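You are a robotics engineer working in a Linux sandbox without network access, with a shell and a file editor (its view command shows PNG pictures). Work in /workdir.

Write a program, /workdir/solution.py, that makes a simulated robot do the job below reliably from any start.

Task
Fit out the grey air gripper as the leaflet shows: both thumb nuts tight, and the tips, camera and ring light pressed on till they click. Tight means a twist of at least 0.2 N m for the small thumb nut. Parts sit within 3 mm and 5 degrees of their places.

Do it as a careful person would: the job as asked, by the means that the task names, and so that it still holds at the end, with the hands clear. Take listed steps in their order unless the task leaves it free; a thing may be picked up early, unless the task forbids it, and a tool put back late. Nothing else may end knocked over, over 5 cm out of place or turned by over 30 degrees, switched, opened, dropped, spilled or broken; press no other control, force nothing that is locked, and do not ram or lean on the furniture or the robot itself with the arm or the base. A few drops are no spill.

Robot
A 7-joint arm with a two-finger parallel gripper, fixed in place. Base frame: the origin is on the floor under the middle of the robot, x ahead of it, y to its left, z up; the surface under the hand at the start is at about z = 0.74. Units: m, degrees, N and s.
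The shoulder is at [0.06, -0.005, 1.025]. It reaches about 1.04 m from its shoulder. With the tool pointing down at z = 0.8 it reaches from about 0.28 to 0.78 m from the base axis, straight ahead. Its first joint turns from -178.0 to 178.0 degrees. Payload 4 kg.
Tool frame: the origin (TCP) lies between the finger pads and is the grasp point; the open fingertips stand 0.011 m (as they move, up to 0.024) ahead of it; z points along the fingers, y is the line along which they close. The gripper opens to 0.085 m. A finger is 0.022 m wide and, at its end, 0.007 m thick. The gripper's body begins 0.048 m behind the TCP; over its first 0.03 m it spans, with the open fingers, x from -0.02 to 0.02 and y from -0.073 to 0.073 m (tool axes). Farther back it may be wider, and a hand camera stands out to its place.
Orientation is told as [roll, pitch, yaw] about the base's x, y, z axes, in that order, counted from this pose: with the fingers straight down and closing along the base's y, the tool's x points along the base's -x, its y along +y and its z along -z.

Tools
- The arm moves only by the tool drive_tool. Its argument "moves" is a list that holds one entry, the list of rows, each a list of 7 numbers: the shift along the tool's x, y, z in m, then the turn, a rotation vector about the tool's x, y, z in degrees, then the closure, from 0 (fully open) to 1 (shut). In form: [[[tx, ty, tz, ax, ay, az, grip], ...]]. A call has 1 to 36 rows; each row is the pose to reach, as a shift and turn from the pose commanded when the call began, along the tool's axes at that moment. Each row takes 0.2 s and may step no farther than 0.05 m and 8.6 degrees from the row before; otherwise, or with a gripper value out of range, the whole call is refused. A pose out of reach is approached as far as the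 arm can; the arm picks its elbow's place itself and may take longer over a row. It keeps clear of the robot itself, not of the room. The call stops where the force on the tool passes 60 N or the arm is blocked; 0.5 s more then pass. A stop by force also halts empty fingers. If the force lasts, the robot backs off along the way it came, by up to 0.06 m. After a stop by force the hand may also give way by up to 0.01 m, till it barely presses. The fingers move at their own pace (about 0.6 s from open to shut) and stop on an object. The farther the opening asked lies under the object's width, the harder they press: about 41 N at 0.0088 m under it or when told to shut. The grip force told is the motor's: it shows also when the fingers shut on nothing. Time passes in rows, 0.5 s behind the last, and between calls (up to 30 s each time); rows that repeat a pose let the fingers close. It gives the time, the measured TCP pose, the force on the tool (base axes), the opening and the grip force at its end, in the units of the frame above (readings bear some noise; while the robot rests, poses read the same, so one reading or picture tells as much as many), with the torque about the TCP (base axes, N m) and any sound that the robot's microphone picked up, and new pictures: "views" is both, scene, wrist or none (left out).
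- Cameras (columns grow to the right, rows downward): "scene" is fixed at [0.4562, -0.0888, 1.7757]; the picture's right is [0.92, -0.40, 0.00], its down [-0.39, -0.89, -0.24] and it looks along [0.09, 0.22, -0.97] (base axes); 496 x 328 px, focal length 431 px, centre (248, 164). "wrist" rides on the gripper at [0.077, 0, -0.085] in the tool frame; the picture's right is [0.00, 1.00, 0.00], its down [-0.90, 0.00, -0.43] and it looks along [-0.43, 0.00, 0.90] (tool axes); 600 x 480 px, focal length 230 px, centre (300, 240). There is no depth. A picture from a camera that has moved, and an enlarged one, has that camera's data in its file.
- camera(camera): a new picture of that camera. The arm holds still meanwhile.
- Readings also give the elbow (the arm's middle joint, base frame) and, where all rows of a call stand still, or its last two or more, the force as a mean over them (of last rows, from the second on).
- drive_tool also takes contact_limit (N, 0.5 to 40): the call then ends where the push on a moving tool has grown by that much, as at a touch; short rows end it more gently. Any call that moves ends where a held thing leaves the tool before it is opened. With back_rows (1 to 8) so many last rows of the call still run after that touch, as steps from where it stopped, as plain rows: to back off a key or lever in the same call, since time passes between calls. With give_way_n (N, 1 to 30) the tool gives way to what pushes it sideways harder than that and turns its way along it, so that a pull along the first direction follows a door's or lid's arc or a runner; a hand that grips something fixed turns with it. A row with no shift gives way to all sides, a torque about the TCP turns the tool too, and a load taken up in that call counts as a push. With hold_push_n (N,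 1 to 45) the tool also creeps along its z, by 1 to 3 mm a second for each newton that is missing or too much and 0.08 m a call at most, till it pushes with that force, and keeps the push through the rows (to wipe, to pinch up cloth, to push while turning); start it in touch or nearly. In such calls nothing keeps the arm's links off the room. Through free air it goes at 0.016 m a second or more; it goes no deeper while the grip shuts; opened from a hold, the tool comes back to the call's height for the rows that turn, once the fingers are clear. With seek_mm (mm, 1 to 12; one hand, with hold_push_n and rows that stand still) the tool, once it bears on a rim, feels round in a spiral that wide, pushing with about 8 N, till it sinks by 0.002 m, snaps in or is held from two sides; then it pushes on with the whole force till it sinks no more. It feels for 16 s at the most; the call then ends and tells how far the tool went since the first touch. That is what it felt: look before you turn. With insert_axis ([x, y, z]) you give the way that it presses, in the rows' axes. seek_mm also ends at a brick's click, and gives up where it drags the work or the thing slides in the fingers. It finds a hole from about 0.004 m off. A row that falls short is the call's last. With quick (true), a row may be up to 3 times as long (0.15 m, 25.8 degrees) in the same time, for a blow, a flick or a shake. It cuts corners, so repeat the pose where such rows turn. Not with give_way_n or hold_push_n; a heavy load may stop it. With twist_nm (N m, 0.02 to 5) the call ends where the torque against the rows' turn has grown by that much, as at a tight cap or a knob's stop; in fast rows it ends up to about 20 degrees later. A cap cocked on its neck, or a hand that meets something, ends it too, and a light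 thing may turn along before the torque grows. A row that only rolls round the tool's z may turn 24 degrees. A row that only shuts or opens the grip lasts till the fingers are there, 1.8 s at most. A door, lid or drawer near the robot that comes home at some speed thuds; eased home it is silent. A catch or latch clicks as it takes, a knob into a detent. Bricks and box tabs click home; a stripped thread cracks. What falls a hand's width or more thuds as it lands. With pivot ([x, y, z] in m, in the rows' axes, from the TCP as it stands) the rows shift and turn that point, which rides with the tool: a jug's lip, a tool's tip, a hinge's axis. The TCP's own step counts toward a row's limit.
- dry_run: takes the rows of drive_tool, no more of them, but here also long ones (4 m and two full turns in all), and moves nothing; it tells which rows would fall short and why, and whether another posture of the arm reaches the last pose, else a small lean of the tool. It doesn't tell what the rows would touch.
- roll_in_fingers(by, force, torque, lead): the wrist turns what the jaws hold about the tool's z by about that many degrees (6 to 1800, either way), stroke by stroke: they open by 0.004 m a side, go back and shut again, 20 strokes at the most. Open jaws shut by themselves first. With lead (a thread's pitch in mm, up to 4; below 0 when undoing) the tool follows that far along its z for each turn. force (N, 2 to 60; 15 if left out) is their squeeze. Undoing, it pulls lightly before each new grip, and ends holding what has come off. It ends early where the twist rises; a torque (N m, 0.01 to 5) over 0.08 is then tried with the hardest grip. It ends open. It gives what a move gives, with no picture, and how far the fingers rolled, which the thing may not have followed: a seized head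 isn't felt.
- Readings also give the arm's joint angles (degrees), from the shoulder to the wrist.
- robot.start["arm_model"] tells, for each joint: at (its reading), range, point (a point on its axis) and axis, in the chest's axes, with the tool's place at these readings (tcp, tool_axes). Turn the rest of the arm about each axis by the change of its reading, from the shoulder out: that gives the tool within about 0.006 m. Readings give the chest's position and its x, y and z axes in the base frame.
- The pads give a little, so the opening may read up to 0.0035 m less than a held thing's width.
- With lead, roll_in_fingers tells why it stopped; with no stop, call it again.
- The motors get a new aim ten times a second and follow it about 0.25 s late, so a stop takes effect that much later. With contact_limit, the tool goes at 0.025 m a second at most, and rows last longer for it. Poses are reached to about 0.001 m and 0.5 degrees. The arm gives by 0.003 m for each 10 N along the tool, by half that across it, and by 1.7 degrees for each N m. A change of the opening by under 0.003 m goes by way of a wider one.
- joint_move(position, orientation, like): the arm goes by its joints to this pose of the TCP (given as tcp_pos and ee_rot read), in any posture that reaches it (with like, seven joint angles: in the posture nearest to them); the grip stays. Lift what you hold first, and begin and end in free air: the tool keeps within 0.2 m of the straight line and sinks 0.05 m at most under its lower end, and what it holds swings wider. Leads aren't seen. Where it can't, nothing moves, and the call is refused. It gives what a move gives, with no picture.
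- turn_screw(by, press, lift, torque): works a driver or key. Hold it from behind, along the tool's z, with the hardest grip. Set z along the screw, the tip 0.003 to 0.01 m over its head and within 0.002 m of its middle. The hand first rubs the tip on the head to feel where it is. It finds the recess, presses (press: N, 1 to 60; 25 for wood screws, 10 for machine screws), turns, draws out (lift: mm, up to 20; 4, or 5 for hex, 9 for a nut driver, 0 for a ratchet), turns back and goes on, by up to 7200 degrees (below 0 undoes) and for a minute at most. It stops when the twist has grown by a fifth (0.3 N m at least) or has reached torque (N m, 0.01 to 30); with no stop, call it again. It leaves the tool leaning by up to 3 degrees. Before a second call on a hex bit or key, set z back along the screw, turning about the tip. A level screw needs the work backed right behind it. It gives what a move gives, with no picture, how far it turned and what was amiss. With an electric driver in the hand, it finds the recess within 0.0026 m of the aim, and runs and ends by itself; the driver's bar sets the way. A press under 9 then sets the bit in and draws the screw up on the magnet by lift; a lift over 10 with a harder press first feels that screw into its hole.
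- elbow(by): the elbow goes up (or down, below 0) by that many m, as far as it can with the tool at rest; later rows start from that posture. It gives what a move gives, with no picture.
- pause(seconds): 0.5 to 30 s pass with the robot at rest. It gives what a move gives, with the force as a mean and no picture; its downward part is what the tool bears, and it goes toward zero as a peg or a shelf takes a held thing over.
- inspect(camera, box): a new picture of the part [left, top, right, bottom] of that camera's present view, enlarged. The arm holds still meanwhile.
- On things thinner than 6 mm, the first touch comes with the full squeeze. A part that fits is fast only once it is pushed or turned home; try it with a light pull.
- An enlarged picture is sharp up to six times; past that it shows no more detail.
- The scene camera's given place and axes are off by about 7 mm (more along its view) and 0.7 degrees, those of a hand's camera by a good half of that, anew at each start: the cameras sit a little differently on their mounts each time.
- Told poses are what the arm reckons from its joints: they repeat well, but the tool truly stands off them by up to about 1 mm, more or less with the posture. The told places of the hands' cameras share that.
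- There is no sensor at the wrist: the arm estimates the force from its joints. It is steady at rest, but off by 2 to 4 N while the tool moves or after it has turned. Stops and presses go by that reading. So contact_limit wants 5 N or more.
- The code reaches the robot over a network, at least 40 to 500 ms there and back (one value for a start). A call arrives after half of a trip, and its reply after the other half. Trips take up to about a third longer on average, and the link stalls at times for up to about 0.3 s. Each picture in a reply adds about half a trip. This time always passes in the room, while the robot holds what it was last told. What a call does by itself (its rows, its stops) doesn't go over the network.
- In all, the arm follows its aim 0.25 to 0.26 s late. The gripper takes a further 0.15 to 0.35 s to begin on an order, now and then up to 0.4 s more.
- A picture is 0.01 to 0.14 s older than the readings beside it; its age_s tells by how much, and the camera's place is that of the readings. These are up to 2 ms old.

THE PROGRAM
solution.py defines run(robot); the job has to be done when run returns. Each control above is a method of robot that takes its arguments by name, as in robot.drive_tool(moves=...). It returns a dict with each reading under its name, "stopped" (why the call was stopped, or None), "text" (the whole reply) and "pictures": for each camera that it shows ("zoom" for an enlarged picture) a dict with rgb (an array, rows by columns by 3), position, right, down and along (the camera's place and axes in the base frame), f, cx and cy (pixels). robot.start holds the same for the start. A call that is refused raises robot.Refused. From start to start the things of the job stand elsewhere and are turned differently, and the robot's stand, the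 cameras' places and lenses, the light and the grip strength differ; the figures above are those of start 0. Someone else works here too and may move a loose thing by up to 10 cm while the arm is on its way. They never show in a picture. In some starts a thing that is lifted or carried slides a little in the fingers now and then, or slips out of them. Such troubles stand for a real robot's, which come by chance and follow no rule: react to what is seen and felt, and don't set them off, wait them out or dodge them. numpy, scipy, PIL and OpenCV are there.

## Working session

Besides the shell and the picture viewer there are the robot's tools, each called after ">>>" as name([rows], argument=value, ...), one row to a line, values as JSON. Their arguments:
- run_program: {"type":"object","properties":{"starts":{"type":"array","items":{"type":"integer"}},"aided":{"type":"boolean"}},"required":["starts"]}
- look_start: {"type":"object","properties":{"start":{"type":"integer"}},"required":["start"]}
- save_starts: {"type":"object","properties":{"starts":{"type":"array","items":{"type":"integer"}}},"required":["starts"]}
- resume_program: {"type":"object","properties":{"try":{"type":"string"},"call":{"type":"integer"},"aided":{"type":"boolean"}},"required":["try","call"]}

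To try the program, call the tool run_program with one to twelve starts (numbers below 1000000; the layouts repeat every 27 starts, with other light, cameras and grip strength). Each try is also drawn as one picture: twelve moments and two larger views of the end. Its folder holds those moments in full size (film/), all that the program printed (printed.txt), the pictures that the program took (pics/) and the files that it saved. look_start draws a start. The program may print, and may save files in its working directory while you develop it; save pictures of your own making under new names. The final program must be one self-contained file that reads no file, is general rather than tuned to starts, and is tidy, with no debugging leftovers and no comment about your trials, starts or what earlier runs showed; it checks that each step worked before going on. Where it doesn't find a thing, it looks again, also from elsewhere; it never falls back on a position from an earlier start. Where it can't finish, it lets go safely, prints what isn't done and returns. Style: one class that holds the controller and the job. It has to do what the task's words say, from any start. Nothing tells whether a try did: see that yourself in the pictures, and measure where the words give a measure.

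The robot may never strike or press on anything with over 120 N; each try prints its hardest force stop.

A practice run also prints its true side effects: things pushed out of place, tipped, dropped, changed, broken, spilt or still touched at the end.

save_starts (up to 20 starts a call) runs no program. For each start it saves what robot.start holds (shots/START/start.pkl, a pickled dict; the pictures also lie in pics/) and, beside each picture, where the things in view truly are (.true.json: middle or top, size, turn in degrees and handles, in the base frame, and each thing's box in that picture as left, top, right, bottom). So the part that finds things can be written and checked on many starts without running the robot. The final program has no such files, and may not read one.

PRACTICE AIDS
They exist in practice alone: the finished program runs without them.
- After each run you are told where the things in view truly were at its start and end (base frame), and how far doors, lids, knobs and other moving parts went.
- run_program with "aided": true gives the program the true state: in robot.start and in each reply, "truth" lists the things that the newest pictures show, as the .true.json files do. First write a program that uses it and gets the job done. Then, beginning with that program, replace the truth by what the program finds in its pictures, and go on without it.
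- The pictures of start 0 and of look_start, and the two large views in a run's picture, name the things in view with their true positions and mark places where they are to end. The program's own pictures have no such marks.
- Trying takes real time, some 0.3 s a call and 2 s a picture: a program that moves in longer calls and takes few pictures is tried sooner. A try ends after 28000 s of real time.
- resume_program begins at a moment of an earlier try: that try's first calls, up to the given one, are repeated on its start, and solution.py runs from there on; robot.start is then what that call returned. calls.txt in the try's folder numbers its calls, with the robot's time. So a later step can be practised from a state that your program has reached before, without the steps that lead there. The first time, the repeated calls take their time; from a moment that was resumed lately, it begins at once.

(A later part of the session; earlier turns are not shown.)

```bash
cd /workdir && cat src/c_fit.py src/d_see.py
```

```text
# ---------------------------------------------------------------------------- edge fitting


def project(view, points):
    """Array coordinates (column, row) of points in the camera's frame."""
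    return view.f * points[..., :2] / np.maximum(points[..., 2:], 1.0) + view.centre


def in_picture(view, pixels, border=3):
    rows, columns = view.rgb.shape[:2]
    return ((pixels >= border) & (pixels <= (columns - 1 - border, rows - 1 - border))).all(-1)


def visible_edges(view, thing, T, screens=()):
    """Indices of the edge points in sight. T and the screens' poses are in the camera's frame."""
    eye = inverse(T)[:3, 3]
    rays = eye - thing.points
    a, b = ((face * rays).sum(1) > 0 for face in thing.faces)
    index = np.flatnonzero(np.where(thing.sharp, a | b, a != b))
    index = index[in_picture(view, project(view, apply(T, thing.points[index])))]
    index = index[~hidden(thing, eye, thing.points[index])]
    for screen, S in screens:
        back = inverse(S)
        index = index[~hidden(screen, back[:3, 3], apply(back @ T, thing.points[index]), 0.6)]
    return index


def edge_offsets(view, pixels, normals, reach, keep=5):
    """Offsets and strengths of the strongest picture edges along each normal."""
    steps = np.arange(-reach - 2, reach + 3)
    line = pixels[:, None] + steps[:, None] * normals[:, None]
    side = normals[:, None, ::-1] * (1, -1)
    profile = sum(cv2.remap(view.smooth, (line + k * side).astype(np.float32), None, cv2.INTER_LINEAR,
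                            borderMode=cv2.BORDER_REPLICATE) for k in (-1.5, 0, 1.5)) / 3
    slope = length(profile[:, 2:] - profile[:, :-2])
    before, here, after = slope[:, :-2], slope[:, 1:-1], slope[:, 2:]
    contrast = here / (6 + 0.1 * profile[:, 2:-2].mean(2))
    strength = np.where((here > before) & (here >= after) & (contrast > 0.6), contrast / (contrast + 1.5), 0)
    offset = steps[2:-2] + 0.5 * (after - before) / np.maximum(2 * here - before - after, 1e-6)
    best = np.argsort(-strength, axis=1)[:, :keep]
    strength = np.take_along_axis(strength, best, 1)
    return np.where(strength > 0, np.take_along_axis(offset, best, 1), 1e3), strength


def fit_edges(sightings, spread, reaches, start=None):
    """Finds the parameters that lay the shapes' edges on the pictures' edges.

    A sighting is (view, shape, function from the parameters to its pose in the camera's frame, screens).
    The spread is the parameters' expected size and the reaches are the search widths, round by round.
    Returns the parameters and, for each sighting, the share of its edges that was found.
    """
    spread = np.asarray(spread, float)
    x = np.zeros(len(spread)) if start is None else np.array(start, float)
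    shares = np.zeros(len(sightings))
    for reach in reaches:
        terms = []
        for number, (view, thing, place, screens) in enumerate(sightings):
            T = place(x)
            index = visible_edges(view, thing, T, screens)
            if len(index) < 8:
                continue
            points = thing.points[index]
            pixels = project(view, apply(T, points))
            along = project(view, apply(T, points + 0.1 * thing.tangents[index])) - pixels
            normals = along[:, ::-1] * (1, -1) / np.maximum(length(along), 1e-9)[:, None]
            scale = view.f / np.median(apply(T, points)[:, 2])
            slopes = np.stack([((project(view, apply(place(x + step), points)) - pixels) * normals).sum(1) / 0.01
                               for step in 0.01 * np.eye(len(x))], axis=1)
            width = int(max(3, reach * scale))
            weight = np.clip(length(along) / (0.1 * scale), 0, 1) * thing.weights[index]
            terms.append((number, slopes, *edge_offsets(view, pixels, normals, width), width, scale, weight))
        change = np.zeros(len(x))
        for narrowing in (0.6, 0.5, 0.4, 0.3, 0.25):
            normal, right = np.diag(spread ** -2.0), -x / spread ** 2
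            for number, slopes, offsets, strengths, width, scale, weight in terms:
                sigma = narrowing * width
                miss = offsets - (slopes @ change)[:, None]
                belief = strengths ** 2 * np.exp(-0.5 * (miss / sigma) ** 2)
                total = belief.sum(1) + 1e-12
                trust = weight * total / (total + 0.08) / max(sigma, 0.25 * scale) ** 2
                normal += slopes.T @ (slopes * trust[:, None])
                right += slopes.T @ (trust * (belief * offsets).sum(1) / total)
                shares[number] = np.average(np.abs(miss).min(1) < max(1.2, 0.4 * scale), weights=weight + 1e-9)
            change = np.linalg.solve(normal, right)
        x += change
    return x, shares


# ---------------------------------------------------------------------------- finding things in pictures


def make_view(picture, camera, screens=()):
    """A picture with its camera's pose and what screens it: (shape, pose in the camera's frame)."""
    rgb = np.ascontiguousarray(picture["rgb"])
    return Record(rgb=rgb, smooth=cv2.GaussianBlur(rgb.astype(np.float32), (0, 0), 0.8), f=picture["f"],
                  centre=np.array([picture["cx"], picture["cy"]]) - 0.5, camera=camera, screens=list(screens))


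def told_camera(picture):
    T = np.eye(4)
    T[:3, :3] = Rotation.from_matrix(np.c_[picture["right"], picture["down"], picture["along"]]).as_matrix()
    T[:3, 3] = 1000 * np.asarray(picture["position"])
    return T


def pixel_of(view, points):
    return project(view, apply(inverse(view.camera), points))


def point_at(view, pixel, height):
    """Where the pixel's ray meets the level plane of that height."""
    ray = view.camera[:3, :3] @ np.r_[(np.asarray(pixel) - view.centre) / view.f, 1]
    return view.camera[:3, 3] + ray * (height - view.camera[2, 3]) / min(ray[2], -1e-3)


def paint(canvas, view, solids, T, value=1, origin=(0, 0)):
    """Fills in the outlines of convex solids that have the pose T in the camera's frame."""
    for piece in solids:
        points = apply(T, piece)
        front, behind = points[points[:, 2] > 10], points[points[:, 2] <= 10, None]
        if len(front):
            cuts = front + (behind - front) * (10 - front[:, 2:]) / (behind - front)[..., 2:]
            points = np.vstack([front, cuts.reshape(-1, 3)])
            outline = cv2.convexHull(np.round((project(view, points) - origin) * 8).astype(np.int32))
            cv2.fillConvexPoly(canvas, outline, value, shift=3)
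    return canvas


def covered(view, things, grow=0):
    """The mask of the pixels under these (shape, pose in the camera's frame)."""
    canvas = np.zeros(view.rgb.shape[:2], np.uint8)
    for thing, T in things:
        paint(canvas, view, thing.solids, T)
    return cv2.dilate(canvas, np.ones((2 * grow + 1,) * 2, np.uint8)) > 0


def table_colour(view):
    """The colour of the table, which is the large warm surface in a wide picture."""
    pixels = view.smooth[::3, ::3].reshape(-1, 3)
    pixels = pixels[pixels.mean(1) > 60]
    warmth = np.log((pixels[:, 0] + 1) / (pixels[:, 2] + 1))
    return np.median(pixels[np.abs(warmth - np.percentile(warmth, 85)) < 0.05], axis=0)


def tints(view, table):
    """For each pixel, as logarithms against the table: red over green, blue over green, brightness."""
    red, green, blue = np.moveaxis(np.log(view.smooth / table + 0.03), 2, 0)
    return red - green, blue - green, (red + green + blue) / 3


def plan_view(view, values, xs, ys, height):
    """The picture's values laid out on a level grid."""
    grid = np.stack([*np.meshgrid(xs, ys), np.full((len(ys), len(xs)), height)], axis=-1)
    return cv2.remap(values.astype(np.float32), pixel_of(view, grid).astype(np.float32), None, cv2.INTER_LINEAR)


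def is_grey(red, blue, bright):
    return (blue - red > 0.19) | (bright < -1.0)


def is_white(red, blue, bright):
    return (blue - red > 0.075) & (blue - red < 0.195) & (bright > -1.0)


def find_large_thing(views, colour, thing, surround, heights, around, radius, yaws, widest=None, cell=5.0):
    """The pose on the table at which the shape best covers pixels of that colour, and its surround none.

    Both are compared with the pictures in slices at these heights. Regions over the widest size don't count.
    """
    xs, ys = (np.arange(c - radius, c + radius, cell) for c in around[:2])
    layers = np.zeros((len(heights), len(ys), len(xs)), np.float32)
    for view in views:
        votes = np.where(colour(*tints(view, table_colour(view))), 1.0, -1.0) * ~covered(view, view.screens, 4)
        for layer, z in zip(layers, heights):
            plan = plan_view(view, votes, xs, ys, TABLE + z)
            if widest and z:
                disc = cv2.getStructuringElement(cv2.MORPH_ELLIPSE, (int(widest / cell),) * 2)
                plan[(cv2.morphologyEx((plan >= 0).astype(np.uint8), cv2.MORPH_OPEN, disc) > 0) & (plan > 0)] = 0
            layer += plan
    half = int(length(surround.corners[:, :2]).max() / cell) + 1
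    flat = np.array([(x, y, 0) for y in range(-half, half + 1) for x in range(-half, half + 1)]) * cell
    inside, outside = (np.array([(distance(solid, flat + (0, 0, z)) < cell / 2).reshape(2 * half + 1, -1) for z in heights])
                       for solid in (thing, surround))
    best = (-np.inf, None)
    for yaw in yaws:
        spin = cv2.getRotationMatrix2D((half, half), -float(yaw), 1)
        score = sum(cv2.filter2D(layer, -1, cv2.warpAffine(kernel, spin, kernel.shape), borderType=cv2.BORDER_CONSTANT)
                    for layer, kernel in zip(layers, inside / inside.sum() - outside / outside.sum()))
        row, column = np.unravel_index(score.argmax(), score.shape)
        if score[row, column] > best[0]:
            best = (score[row, column], level(xs[column], ys[row], TABLE, yaw))
    return best[1]


def seen_from(view, things):
    """These (shape, pose) in the camera's frame, with the view's own screens."""
    back = inverse(view.camera)
    return view.screens + [(thing, back @ T) for thing, T in things]


def refine(views, thing, T, spread, reaches, others=(), frame=None):
    """The pose near T that fits the pictures' edges, and the share of its edges that was found.

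    The spread tells how far it may shift along and turn about the frame's axes. The other things may screen it.
    """
    middle = apply(T, thing.middle)
    frame = pose(middle) if frame is None else frame
    local, free = inverse(frame) @ T, np.flatnonzero(spread)

    def moved(x):
        change = np.zeros(6)
        change[free] = x[:-1]
        return frame @ pose(change[:3], change[3:]) @ local

    def sighting(view):
        # The last parameter slides it along the line of sight, since blur alters how large a thing looks.
        back = inverse(view.camera)
        ray = apply(back, middle) / length(apply(back, middle))
        return view, thing, lambda x: pose(ray * x[-1]) @ back @ moved(x), seen_from(view, others)

    x, shares = fit_edges([sighting(view) for view in views], [*np.asarray(spread)[free], 40 / thing.radius], reaches)
    return moved(x), shares.mean()


def colour_mask(kind, tint):
    return kind.colour(*tint) | (kind.dark & (tint[2] < -0.8))


def match_outline(view, thing, T, mask, open_to_view, slack):
    """How well the thing's outline can be laid on the mask by a shift of up to slack, and that shift in pixels."""
    seen = inverse(view.camera) @ T
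    pixels = project(view, apply(seen, thing.corners))
    scale = view.f / max(apply(seen, thing.middle)[2], 50)
    rim, slack = int(5 * scale) + 2, int(slack * scale) + 1
    low = np.floor(pixels.min(0)) - rim
    size = np.minimum(np.ceil(pixels.max(0)) + rim - low + 1, 900).astype(int)
    inside = paint(np.zeros(size[::-1], np.float32), view, thing.solids, seen, origin=low)
    around = cv2.dilate(inside, np.ones((2 * rim + 1,) * 2, np.uint8)) - inside

    def count(where, stamp):
        window = cv2.warpAffine(where.view(np.uint8), np.c_[np.eye(2), slack - low], tuple(size + 2 * slack))
        return cv2.matchTemplate(window.astype(np.float32), stamp, cv2.TM_CCORR)

    due = 0.8 * count(open_to_view, inside) + 0.2 * inside.sum()
    score = count(mask, inside) / (due + count(mask, around) + 1)
    row, column = np.unravel_index(score.argmax(), score.shape)
    return score[row, column], np.array([column, row]) - slack


def lying_poses(kind):
    """The ways in which a part can be on the table, with its middle over the origin, and how much to doubt each."""
    for number, rest in enumerate(kind.rests):
        on_end = abs(rest[2, 2]) > 0.9
        centred = pose(apply(rest, kind.bulk.middle) * (-1, -1, 0)) @ rest
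        for yaw in range(0, kind.spin if on_end else 360, ANY_SPIN):
            yield level(0, 0, 0, yaw) @ centred, 0.07 * bool(number)


def spot_parts(view, table, body, fixed):
    """The loose parts that a wide picture shows on the table; the fixed things are (shape, pose)."""
    tint, found = tints(view, table), []
    screened = covered(view, seen_from(view, fixed), 2)
    fittings = covered(view, seen_from(view, [(Record(solids=both_sides([AIR_FITTING])), body)]), 2)
    others = covered(view, seen_from(view, [(thing, T) for thing, T in fixed if thing is not BODY_BULK]), 2)
    for kind in KINDS:
        seeds = kind.colour(*tint) & ~(screened if kind is RING else others | (fittings & (kind is FINGER)))
        mask = seeds | (colour_mask(kind, tint) & ~screened)
        open_to_view = mask | ~screened
        seeds = cv2.morphologyEx(seeds.view(np.uint8), cv2.MORPH_OPEN, np.ones((3, 3), np.uint8))
        _, _, stats, centres = cv2.connectedComponentsWithStats(seeds)
        for area, centre in sorted(zip(stats[1:, cv2.CC_STAT_AREA], map(tuple, centres[1:])), reverse=True):
            place = point_at(view, centre, TABLE + kind.bulk.middle[2])
            size = (kind.bulk.radius * view.f / apply(inverse(view.camera), place)[2]) ** 2
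            if not max(12, 0.1 * size) < area < 5 * size or length(place - body[:3, 3]) > 650:
                continue
            best = (0, None)
            for lying, doubt in lying_poses(kind):
                height = apply(lying, kind.bulk.middle)[2]
                T = pose(point_at(view, centre, height) * (1, 1, 0)) @ lying
                score, shift = match_outline(view, kind.bulk, T, mask, open_to_view, 0.7 * kind.bulk.radius)
                if score - doubt > best[0]:
                    best = (score - doubt, pose(point_at(view, centre + shift, height) * (1, 1, 0)) @ lying)
            if best[0] > 0.45 and not any(part.kind is kind and apart(part.pose, best[1]) < 14 for part in found):
                T, share = refine([view], kind.shape, best[1], (3, 3, 0, 0, 0, 10), (4, 3, 2, 2), fixed)
                if share > 0.4:
                    found.append(Record(kind=kind, pose=T, score=best[0] * share))
                    found[-1].dev = (round(best[0], 2), round(share, 2))  #DEV
        screened |= covered(view, seen_from(view, [(part.kind.bulk, part.pose) for part in found]), 2)
    return found


def likeness(view, table, kind, T, others, slack=3):
    """How well the part's colour fills its outline near T, the share of it that is in sight, and the best shift."""
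    screens = seen_from(view, others)
    points = apply(inverse(view.camera) @ T, kind.bulk.points)
    in_sight = in_picture(view, project(view, points)) & (points[:, 2] > 30)
    for screen, S in screens:
        in_sight &= ~hidden(screen, inverse(S)[:3, 3], apply(inverse(S), points), -0.6)
    if not in_sight.any():
        return 0.0, 0.0, np.zeros(3)
    tint, screened = tints(view, table), covered(view, screens, 1)
    mask = (colour_mask(kind, tint) & ~screened) | (kind.colour(*tint) & (kind is not RING))
    score, shift = match_outline(view, kind.bulk, T, mask, mask | ~screened, slack)
    return score, in_sight.mean(), view.camera[:3, :2] @ shift * points[:, 2].mean() / view.f


def settle(views, thing, guesses, spread, reaches, others=(), frame=None):
    """The best of the fits that start from these guesses."""
    return max((refine(views, thing, T, spread, reaches, others, frame) for T in guesses), key=lambda fit: fit[1])


def calibrate(views, mount, body):
    """The camera's mount and the body's pose from close pictures all round it, and the shares of edges found."""
    tools = [view.camera @ inverse(mount) for view in views]
    guesses = [body @ pose((x, y, 0)) for x, y in ((0, 0), (0, 12), (0, -12), (12, 0), (-12, 0))]
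    seen = [settle([view], BODY, guesses, (10, 10, 5, 0, 0, 2), (12, 8, 5, 3, 2, 1.5))[0] for view in views]
    rows = np.vstack([np.c_[np.eye(3)[:, :2], -tool[:3, :3]] for tool in tools])
    start = np.zeros(9 + 3 * len(views))
    start[:5] = np.linalg.lstsq(rows, np.ravel([T[:3, 3] - body[:3, 3] for T in seen]), rcond=None)[0]

    def poses(x):
        return pose(x[2:5]) @ mount @ pose(turn=x[5:8]), pose((*x[:2], 0)) @ body @ level(0, 0, 0, x[8])

    def place(k, x):
        camera, thing = poses(x)
        return inverse(pose(x[9 + 3 * k:12 + 3 * k]) @ tools[k] @ camera) @ thing

    sightings = [(view, BODY, functools.partial(place, k), view.screens) for k, view in enumerate(views)]
    x, shares = fit_edges(sightings, [20, 20, 8, 8, 8, 1, 1, 1, 3] + [0.2] * 3 * len(views), (4, 3, 2, 1.5, 1, 1), start)
    return *poses(x), shares


def find_leaflet(views, body):
    """The pose of the leaflet on its easel, and the share of its edges that was found."""
    yaw = bearing(body[:, 0])
    T = find_large_thing(views, is_white, LEAFLET_FACE, LEAFLET_SURROUND, (0, 15, 35, 70, 110, 150), apply(body, (0, 250, 0)), 650,
                        yaw + np.arange(-48, 49, 3), cell=8.0)
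    return refine(views[1:], LEAFLET_FACE, T, (20, 20, 0, 0, 0, 4), (20, 14, 10, 6, 4), [(BODY_BULK, body)])
```

```bash
cd /workdir && cat src/e_plan.py
```

```text
# ---------------------------------------------------------------------------- planning

OVER_PARTS = TABLE + 82.0
FINGER_ROOM = 10
HOVER = 18.0
AMPLE = 6.0
RULED_OUT = 100.0


def arm_at(T):
    """The places of the elbow and the wrist, with the elbow up."""
    wrist = T[:3, 3] - WRIST_BEHIND * T[:3, 2]
    span = length(wrist - SHOULDER)
    out = (wrist - SHOULDER) / span
    along = (UPPER_ARM ** 2 - FOREARM ** 2 + span ** 2) / (2 * span)
    up = UP - out * out[2]
    return SHOULDER + along * out + up / length(up) * np.sqrt(max(UPPER_ARM ** 2 - along ** 2, 0)), wrist


def wrist_bend(T):
    """The tool's axes in those of the forearm, which has z along it and x upward."""
    elbow, wrist = arm_at(T)
    z = (wrist - elbow) / length(wrist - elbow)
    y = np.array([wrist[1] - SHOULDER[1], SHOULDER[0] - wrist[0], 0]) / length((wrist - SHOULDER)[:2])
    return np.array([np.cross(y, z), y, z]) @ T[:3, :3]


def roll_of(T):
    """How far the hand is twisted on the forearm."""
    bend = wrist_bend(T)
    return bearing((bend[0, 0] + bend[1, 1], bend[0, 1] - bend[1, 0]))


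def with_roll(T, roll):
    return T @ level(0, 0, 0, roll_of(T) - roll)


def within_reach(T):
    """The pose, drawn in level toward the shoulder as far as need be."""
    span = T[:3, 3] - WRIST_BEHIND * T[:3, 2] - SHOULDER
    share = np.sqrt(max(WRIST_REACH ** 2 - span[2] ** 2, 1)) / length(span[:2])
    return pose(span * (1, 1, 0) * min(share - 1, 0)) @ T


def beyond(excess):
    """The cost of breaking a limit by that much."""
    return RULED_OUT + 10 * excess if excess > 0 else 0


def strain(T):
    """The cost of the arm's posture: joints near their ends, or a wrist that is straight or bent sideways."""
    up, side, ahead = wrist_bend(T)[:, 2]
    span = length(arm_at(T)[1] - SHOULDER)
    last_joint = abs(roll_of(T) - bearing((max(-up, 0.5), side)))
    return (0.04 * max(last_joint - 110, 0) + 0.15 * max(last_joint - 150, 0) + 0.04 * max(span - 685, 0)
            + 5 * max(0.35 + up, 0) + beyond(span - WRIST_REACH - 0.1) + beyond(270 - span) + beyond(last_joint - 174)
            + beyond(100 * (-0.36 - ahead)) + beyond(100 * (abs(side) - 0.2 - 2.5 * abs(up))))


def clearance(movers, T, obstacles, enough=AMPLE):
    """The gap between what rides on the tool at T and the obstacles, all (shape, pose); no more than enough."""
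    gap = enough
    middles = np.array([apply(P, thing.middle) for thing, P in obstacles])
    for mover, M in movers:
        back = inverse(T @ M)
        for away, (thing, P) in zip(distance(mover, apply(back, middles)), obstacles):
            if away - thing.radius < gap:
                for one, other, S in ((thing, mover, back @ P), (mover, thing, inverse(back @ P))):
                    points = apply(S, one.points)
                    points = points[((points > other.low - enough) & (points < other.high + enough)).all(1)]
                    if len(points):
                        gap = min(gap, distance(other, points).min())
    return gap


def path_clearance(movers, path, obstacles, enough=AMPLE):
    gap = enough
    for T in path:
        gap = clearance(movers, T, obstacles, gap)
        if gap < 1:
            break
    return gap


def squeeze(gap):
    """The cost of passing things with so small a gap."""
    return 20 / max(gap, 1.3) - 20 / AMPLE + beyond(1.3 - gap)


def blindness(T, points, obstacles):
    """The cost of having these points hidden from the hand's camera."""
    lost = np.zeros(len(points), bool)
    for thing, P in obstacles:
        lost |= hidden(thing, apply(inverse(P) @ T, HAND_EYE), apply(inverse(P), points))
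    return 6 * lost.mean() + 20 * (lost.mean() > 0.7)


def line(A, B, step, turn=7.5):
    """The poses after A on the straight way to B."""
    shift, spin = (inverse(A) @ B)[:3, 3], turn_of(inverse(A) @ B)
    count = int(max(length(shift) / step, length(spin) / turn)) + 1
    return [A @ pose(shift * k / count, spin * k / count) for k in range(1, count + 1)]


def climb(T, height, step):
    """The poses after T on the way up to that height, within reach."""
    return [within_reach(P) for P in line(T, raised(T, max(height - T[2, 3], 0)), step)]


def swing(A, B, step):
    """The poses after A on a way to B on which the last joint turns evenly, and so stays off its ends."""
    axis = np.cross(A[:3, 2], B[:3, 2])
    lean = axis / max(length(axis), 1e-9) * angle_between(A[:3, 2], B[:3, 2])
    rolls = roll_of(A), roll_of(B)
    count = int(max(apart(A, B) / step, turn_between(A, B) / 8)) + 1
    while True:
        path = []
        for share in np.linspace(0, 1, count + 1):
            T = pose(turn=lean * share) @ A
            T[:3, 3] = A[:3, 3] + share * (B[:3, 3] - A[:3, 3])
            path.append(with_roll(within_reach(T), np.interp(share, (0, 1), rolls)))
        worst = max(map(turn_between, path, path[1:]))
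        if worst < 8.2 or count > 150:
            return path[1:]
        count = int(count * worst / 8) + 1


def crossing(A, B, movers, obstacles):
    """The lowest height at which the tool gets from over A to over B with room to spare, or None."""
    height = max(T[2, 3] + max(OVER_PARTS - lowest(movers, T), 0) for T in (A, B))
    room = np.clip(apart(A, B) + 2 * turn_between(A, B), 1.2, 18)
    for height in height + np.arange(0, 300, 20):
        start, end = (within_reach(raised(T, height - T[2, 3])) for T in (A, B))
        if all(clearance(movers, T, obstacles, room) >= room for T in swing(start, end, 15)):
            return height
    return None


def cheapest(trials):
    """The result, with its cost, of a trial that is about the cheapest; or None.

    A trial is (cost, steps). Its steps yield further costs and last the result; they run only while it may still win.
    """
    queue = [(cost, number, steps) for number, (cost, steps) in enumerate(trials)]
    heapq.heapify(queue)
    while queue and queue[0][0] < RULED_OUT:
        cost, number, steps = queue[0]
        for step in steps:
            if isinstance(step, Record):
                step.cost = cost
                return step
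            cost += step
            if cost > queue[0][0] + 0.5:
                break
        heapq.heapreplace(queue, (cost, number, steps))
    return None


def way_out(T, movers, obstacles, sidesteps):
    """The best way up from T: one of the sidesteps, then a climb."""
    def steps(sidestep):
        corner = within_reach(pose(sidestep) @ T)
        yield beyond(strain(corner) - RULED_OUT)
        yield 0.5 * squeeze(path_clearance(movers, [corner] + climb(corner, TABLE + 210, 12), obstacles))
        yield from (beyond(least - clearance(movers, P, obstacles)) for P in line(T, corner, 5))
        yield Record(sidestep=corner[:3, 3] - T[:3, 3])

    least = min(clearance(movers, T, obstacles) - 0.4, 2)
    return cheapest((0.03 * length(sidestep), steps(sidestep)) for sidestep in sidesteps)


def hand(opening):
    return [(hand_shape(round(opening)), np.eye(4))]


def hold_at(grip, yaw, tilt, shift, bite):
    """The tool's pose in a part's frame, and its cost. The bite is the share of the grip line that the pads pass."""
    frame = level(*grip.spots.mean(0), yaw) @ POINTING_DOWN @ pose(turn=(0, tilt, 0)) @ pose((shift, 0, 0))
    across, _, along = apply(inverse(frame), grip.spots).T
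    depth = along.min() + bite * (np.ptp(along) + 2)
    borne = grip.span * np.mean(np.clip(np.min([10.5 - np.abs(across), depth - along, along - depth + 36], 0), 0, 1))
    share = min(borne / min(grip.span, 28), 1)
    return Record(pose=frame @ pose((0, 0, depth - tip_ahead(grip.width))), width=grip.width,
                  cost=grip.cost + 7 * (1 - share) ** 2 + 0.2 * abs(shift) + beyond(4 - borne))


@functools.lru_cache(None)
def usual_holds(name):
    return [hold for kind in KINDS if kind.name == name for grip in kind.grips
            for choice in itertools.product(grip.bearings, [-7, 7, *range(-180, 180, 15)], (0, -4, 4, -7.5, 7.5),
                                            (0.3, 0.45, 0.6, 0.72, 0.85, 1))
            if (hold := hold_at(grip, *choice)).cost < RULED_OUT]


def lean_cost(T):
    lean = np.degrees(np.arccos(np.clip(-T[2, 2], -1, 1)))
    return 0.02 * lean + 0.0006 * lean ** 2 + beyond(lean - 66)


def plan_placing(kind, width, hold, places, obstacles, now=None):
    """Which of the places suits a part when the tool has the pose hold in the part's frame; or None."""
    def steps(place, T):
        hover = raised(T, kind.entry + HOVER)
        yield strain(T) + beyond(strain(hover) - RULED_OUT)
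        yield beyond(TABLE + 1.4 - lowest(hand(width), T))
        yield 0.5 * squeeze(clearance(hand(width), T, obstacles))
        yield squeeze(path_clearance(hand(width + FINGER_ROOM), [raised(T, by) for by in (0, 12, 30, 55)], obstacles))
        yield 0.1 * blindness(hover, apply(place.pose, [UP * (kind.entry + 1)]), obstacles)
        yield Record(place=place, tool=T, hover=hover)

    def first_cost(T):
        return lean_cost(T) + (0 if now is None else 0.008 * turn_between(now, T) + 0.001 * apart(now, T))

    return cheapest((first_cost(place.pose @ hold), steps(place, place.pose @ hold)) for place in places)


def usual_grasps(part, worst):
    """(hold, opening, tool pose) for those of the usual holds that shut level and cost less than worst."""
    for hold, spin in itertools.product(usual_holds(part.kind.name), part.kind.spins):
        T = part.pose @ spin @ hold.pose
        if abs(T[2, 1]) < 0.1 and T[2, 2] < -0.4 and hold.cost + lean_cost(T) < worst:
            yield hold, hold.width + FINGER_ROOM, T


def cramped_grasps(part, obstacles):
    """(hold, opening, tool pose) that are bred for the room round this part; the hand may also lean sideways."""
    def grasp(x, grip, yaw):
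        hold = hold_at(grip, yaw + x[0], *x[1:4])
        pads = pose((0, 0, tip_ahead(grip.width)))
        return hold, grip.width + 7, part.pose @ hold.pose @ pads @ pose(turn=(x[4], 0, 0)) @ inverse(pads)

    def cost(*choice):
        hold, opening, T = grasp(*choice)
        gap = min(clearance(hand(opening), P, obstacles) for P in (T, within_reach(T @ pose((0, 0, -25)))))
        return (hold.cost + lean_cost(T) + strain(T) + squeeze(gap) + 20 * abs(T[2, 1])
                + beyond(TABLE + 1.6 - lowest(hand(opening) + hand(hold.width), T)))

    tilts = (-65, 65) if part.pose[2, 2] > 0.9 else (-180, 180)
    for grip in part.kind.grips:
        anyhow = part.kind.spin == ANY_SPIN or len(grip.bearings) > 2
        for yaw in range(0, 360, 90) if anyhow or part.kind.spin == 90 else grip.bearings:
            bounds = [(-45, 45) if anyhow else (-4, 4), tilts, (-8, 8), (0.2, 1), (-8, 8)]
            bred = differential_evolution(cost, bounds, (grip, yaw), maxiter=25, popsize=6, polish=False, seed=0,
                                          x0=(0, 0, 0, 0.5, 0))
            yield from (grasp(x, grip, yaw) for x in bred.population)


def plan_picking(part, grasps, places, obstacles, now):
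    """The best of the grasps by which a part can leave the table and go to one of the places; or None."""
    kind, placings = part.kind, {}
    flat = [np.array([np.cos(a), np.sin(a), 0]) for a in np.arange(12) * np.pi / 6]

    def steps(hold, opening, T):
        opened, shut = hand(opening), hand(hold.width)
        yield strain(T)
        yield beyond(TABLE + 1.4 - lowest(shut, T))
        room = clearance(opened, T, obstacles)
        yield squeeze(room)
        yield beyond(-0.3 - clearance(shut, hold.pose, [(kind.bulk, np.eye(4))], 1))
        key = hold.pose.tobytes()
        if key not in placings:
            placings[key] = plan_placing(kind, hold.width, hold.pose, places, obstacles)
        yield placings[key].cost if placings[key] else RULED_OUT
        backs = [-T[:3, 2], *(side * np.cross(T[:3, 1], UP) for side in (1, -1))]
        coming = way_out(T, opened, obstacles, [3 * UP] + [3 * UP + back * by for back in backs for by in (15, 30, 50)])
        yield coming.cost if coming else RULED_OUT
        corner = pose(coming.sidestep) @ T
        hover = within_reach(raised(corner, max(OVER_PARTS - lowest(opened, corner), 0)))
        yield blindness(hover, apply(part.pose, kind.bulk.points[::4]), obstacles)
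        leaving = way_out(T, shut + [(kind.bulk, inverse(hold.pose))], obstacles,
                          [3 * UP, coming.sidestep] + [3 * UP + way * by for way in flat for by in (10, 25, 50)])
        yield leaving.cost if leaving else RULED_OUT
        yield Record(tool=T, hold=hold, opening=opening, hover=hover, way_in=coming.sidestep,
                     way_out=leaving.sidestep, room=room, places=places)

    return cheapest((hold.cost + lean_cost(T) + 20 * abs(T[2, 1]) + 0.006 * turn_between(now, T), steps(hold, opening, T))
                    for hold, opening, T in grasps)


def table_places(part, obstacles):
    """Poses for the part at a roomy spot in easy reach: upright, or on its side if it is upside down."""
    def cost(spot):
        room = min(distance(thing, apply(inverse(P), [spot + 40 * UP]))[0] for thing, P in obstacles)
        return max(110 - room, 0) + 0.1 * length(spot - part.pose[:3, 3])

    body = next(P for thing, P in obstacles if thing is BODY_BULK)
    spots = apply(body, [(x, y, 0) for x in range(-280, 281, 40) for y in range(-240, 1, 40)])
    spot = min((spot for spot in spots if 400 < length((spot - SHOULDER)[:2]) < 640), key=cost)
    rests = part.kind.rests[:1] if part.pose[2, 2] > -0.9 else [part.kind.rests[1] @ level(0, 0, 0, a) for a in (0, 180)]
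    return [Record(pose=level(*spot[:2], 0, yaw) @ rest, seat=None) for rest in rests for yaw in range(0, 360, 30)]


def plan_transfer(part, places, obstacles, now):
    """How to take a part straight to one of the places, or else to a free spot for a better hold; or None."""
    plan = plan_picking(part, usual_grasps(part, 3.6), places, obstacles, now)
    for bred in (False, True):
        if plan is None or plan.cost > (11 if bred else 6):
            grasps = cramped_grasps(part, obstacles) if bred else usual_grasps(part, RULED_OUT)
            other = plan_picking(part, grasps, table_places(part, obstacles), obstacles, now)
            if other and (plan is None or other.cost + 3 * (plan.places is places) < plan.cost):
                plan = other
    return plan


def pose_change(kind, old, new):
    """The least motion that takes a part from the old pose to one that looks like the new."""
    yaw = bearing((inverse(new) @ old)[:, 0])
    if kind.spin != ANY_SPIN:
        yaw -= wrap(yaw, kind.spin)
    return new @ level(0, 0, 0, yaw) @ inverse(old)
```

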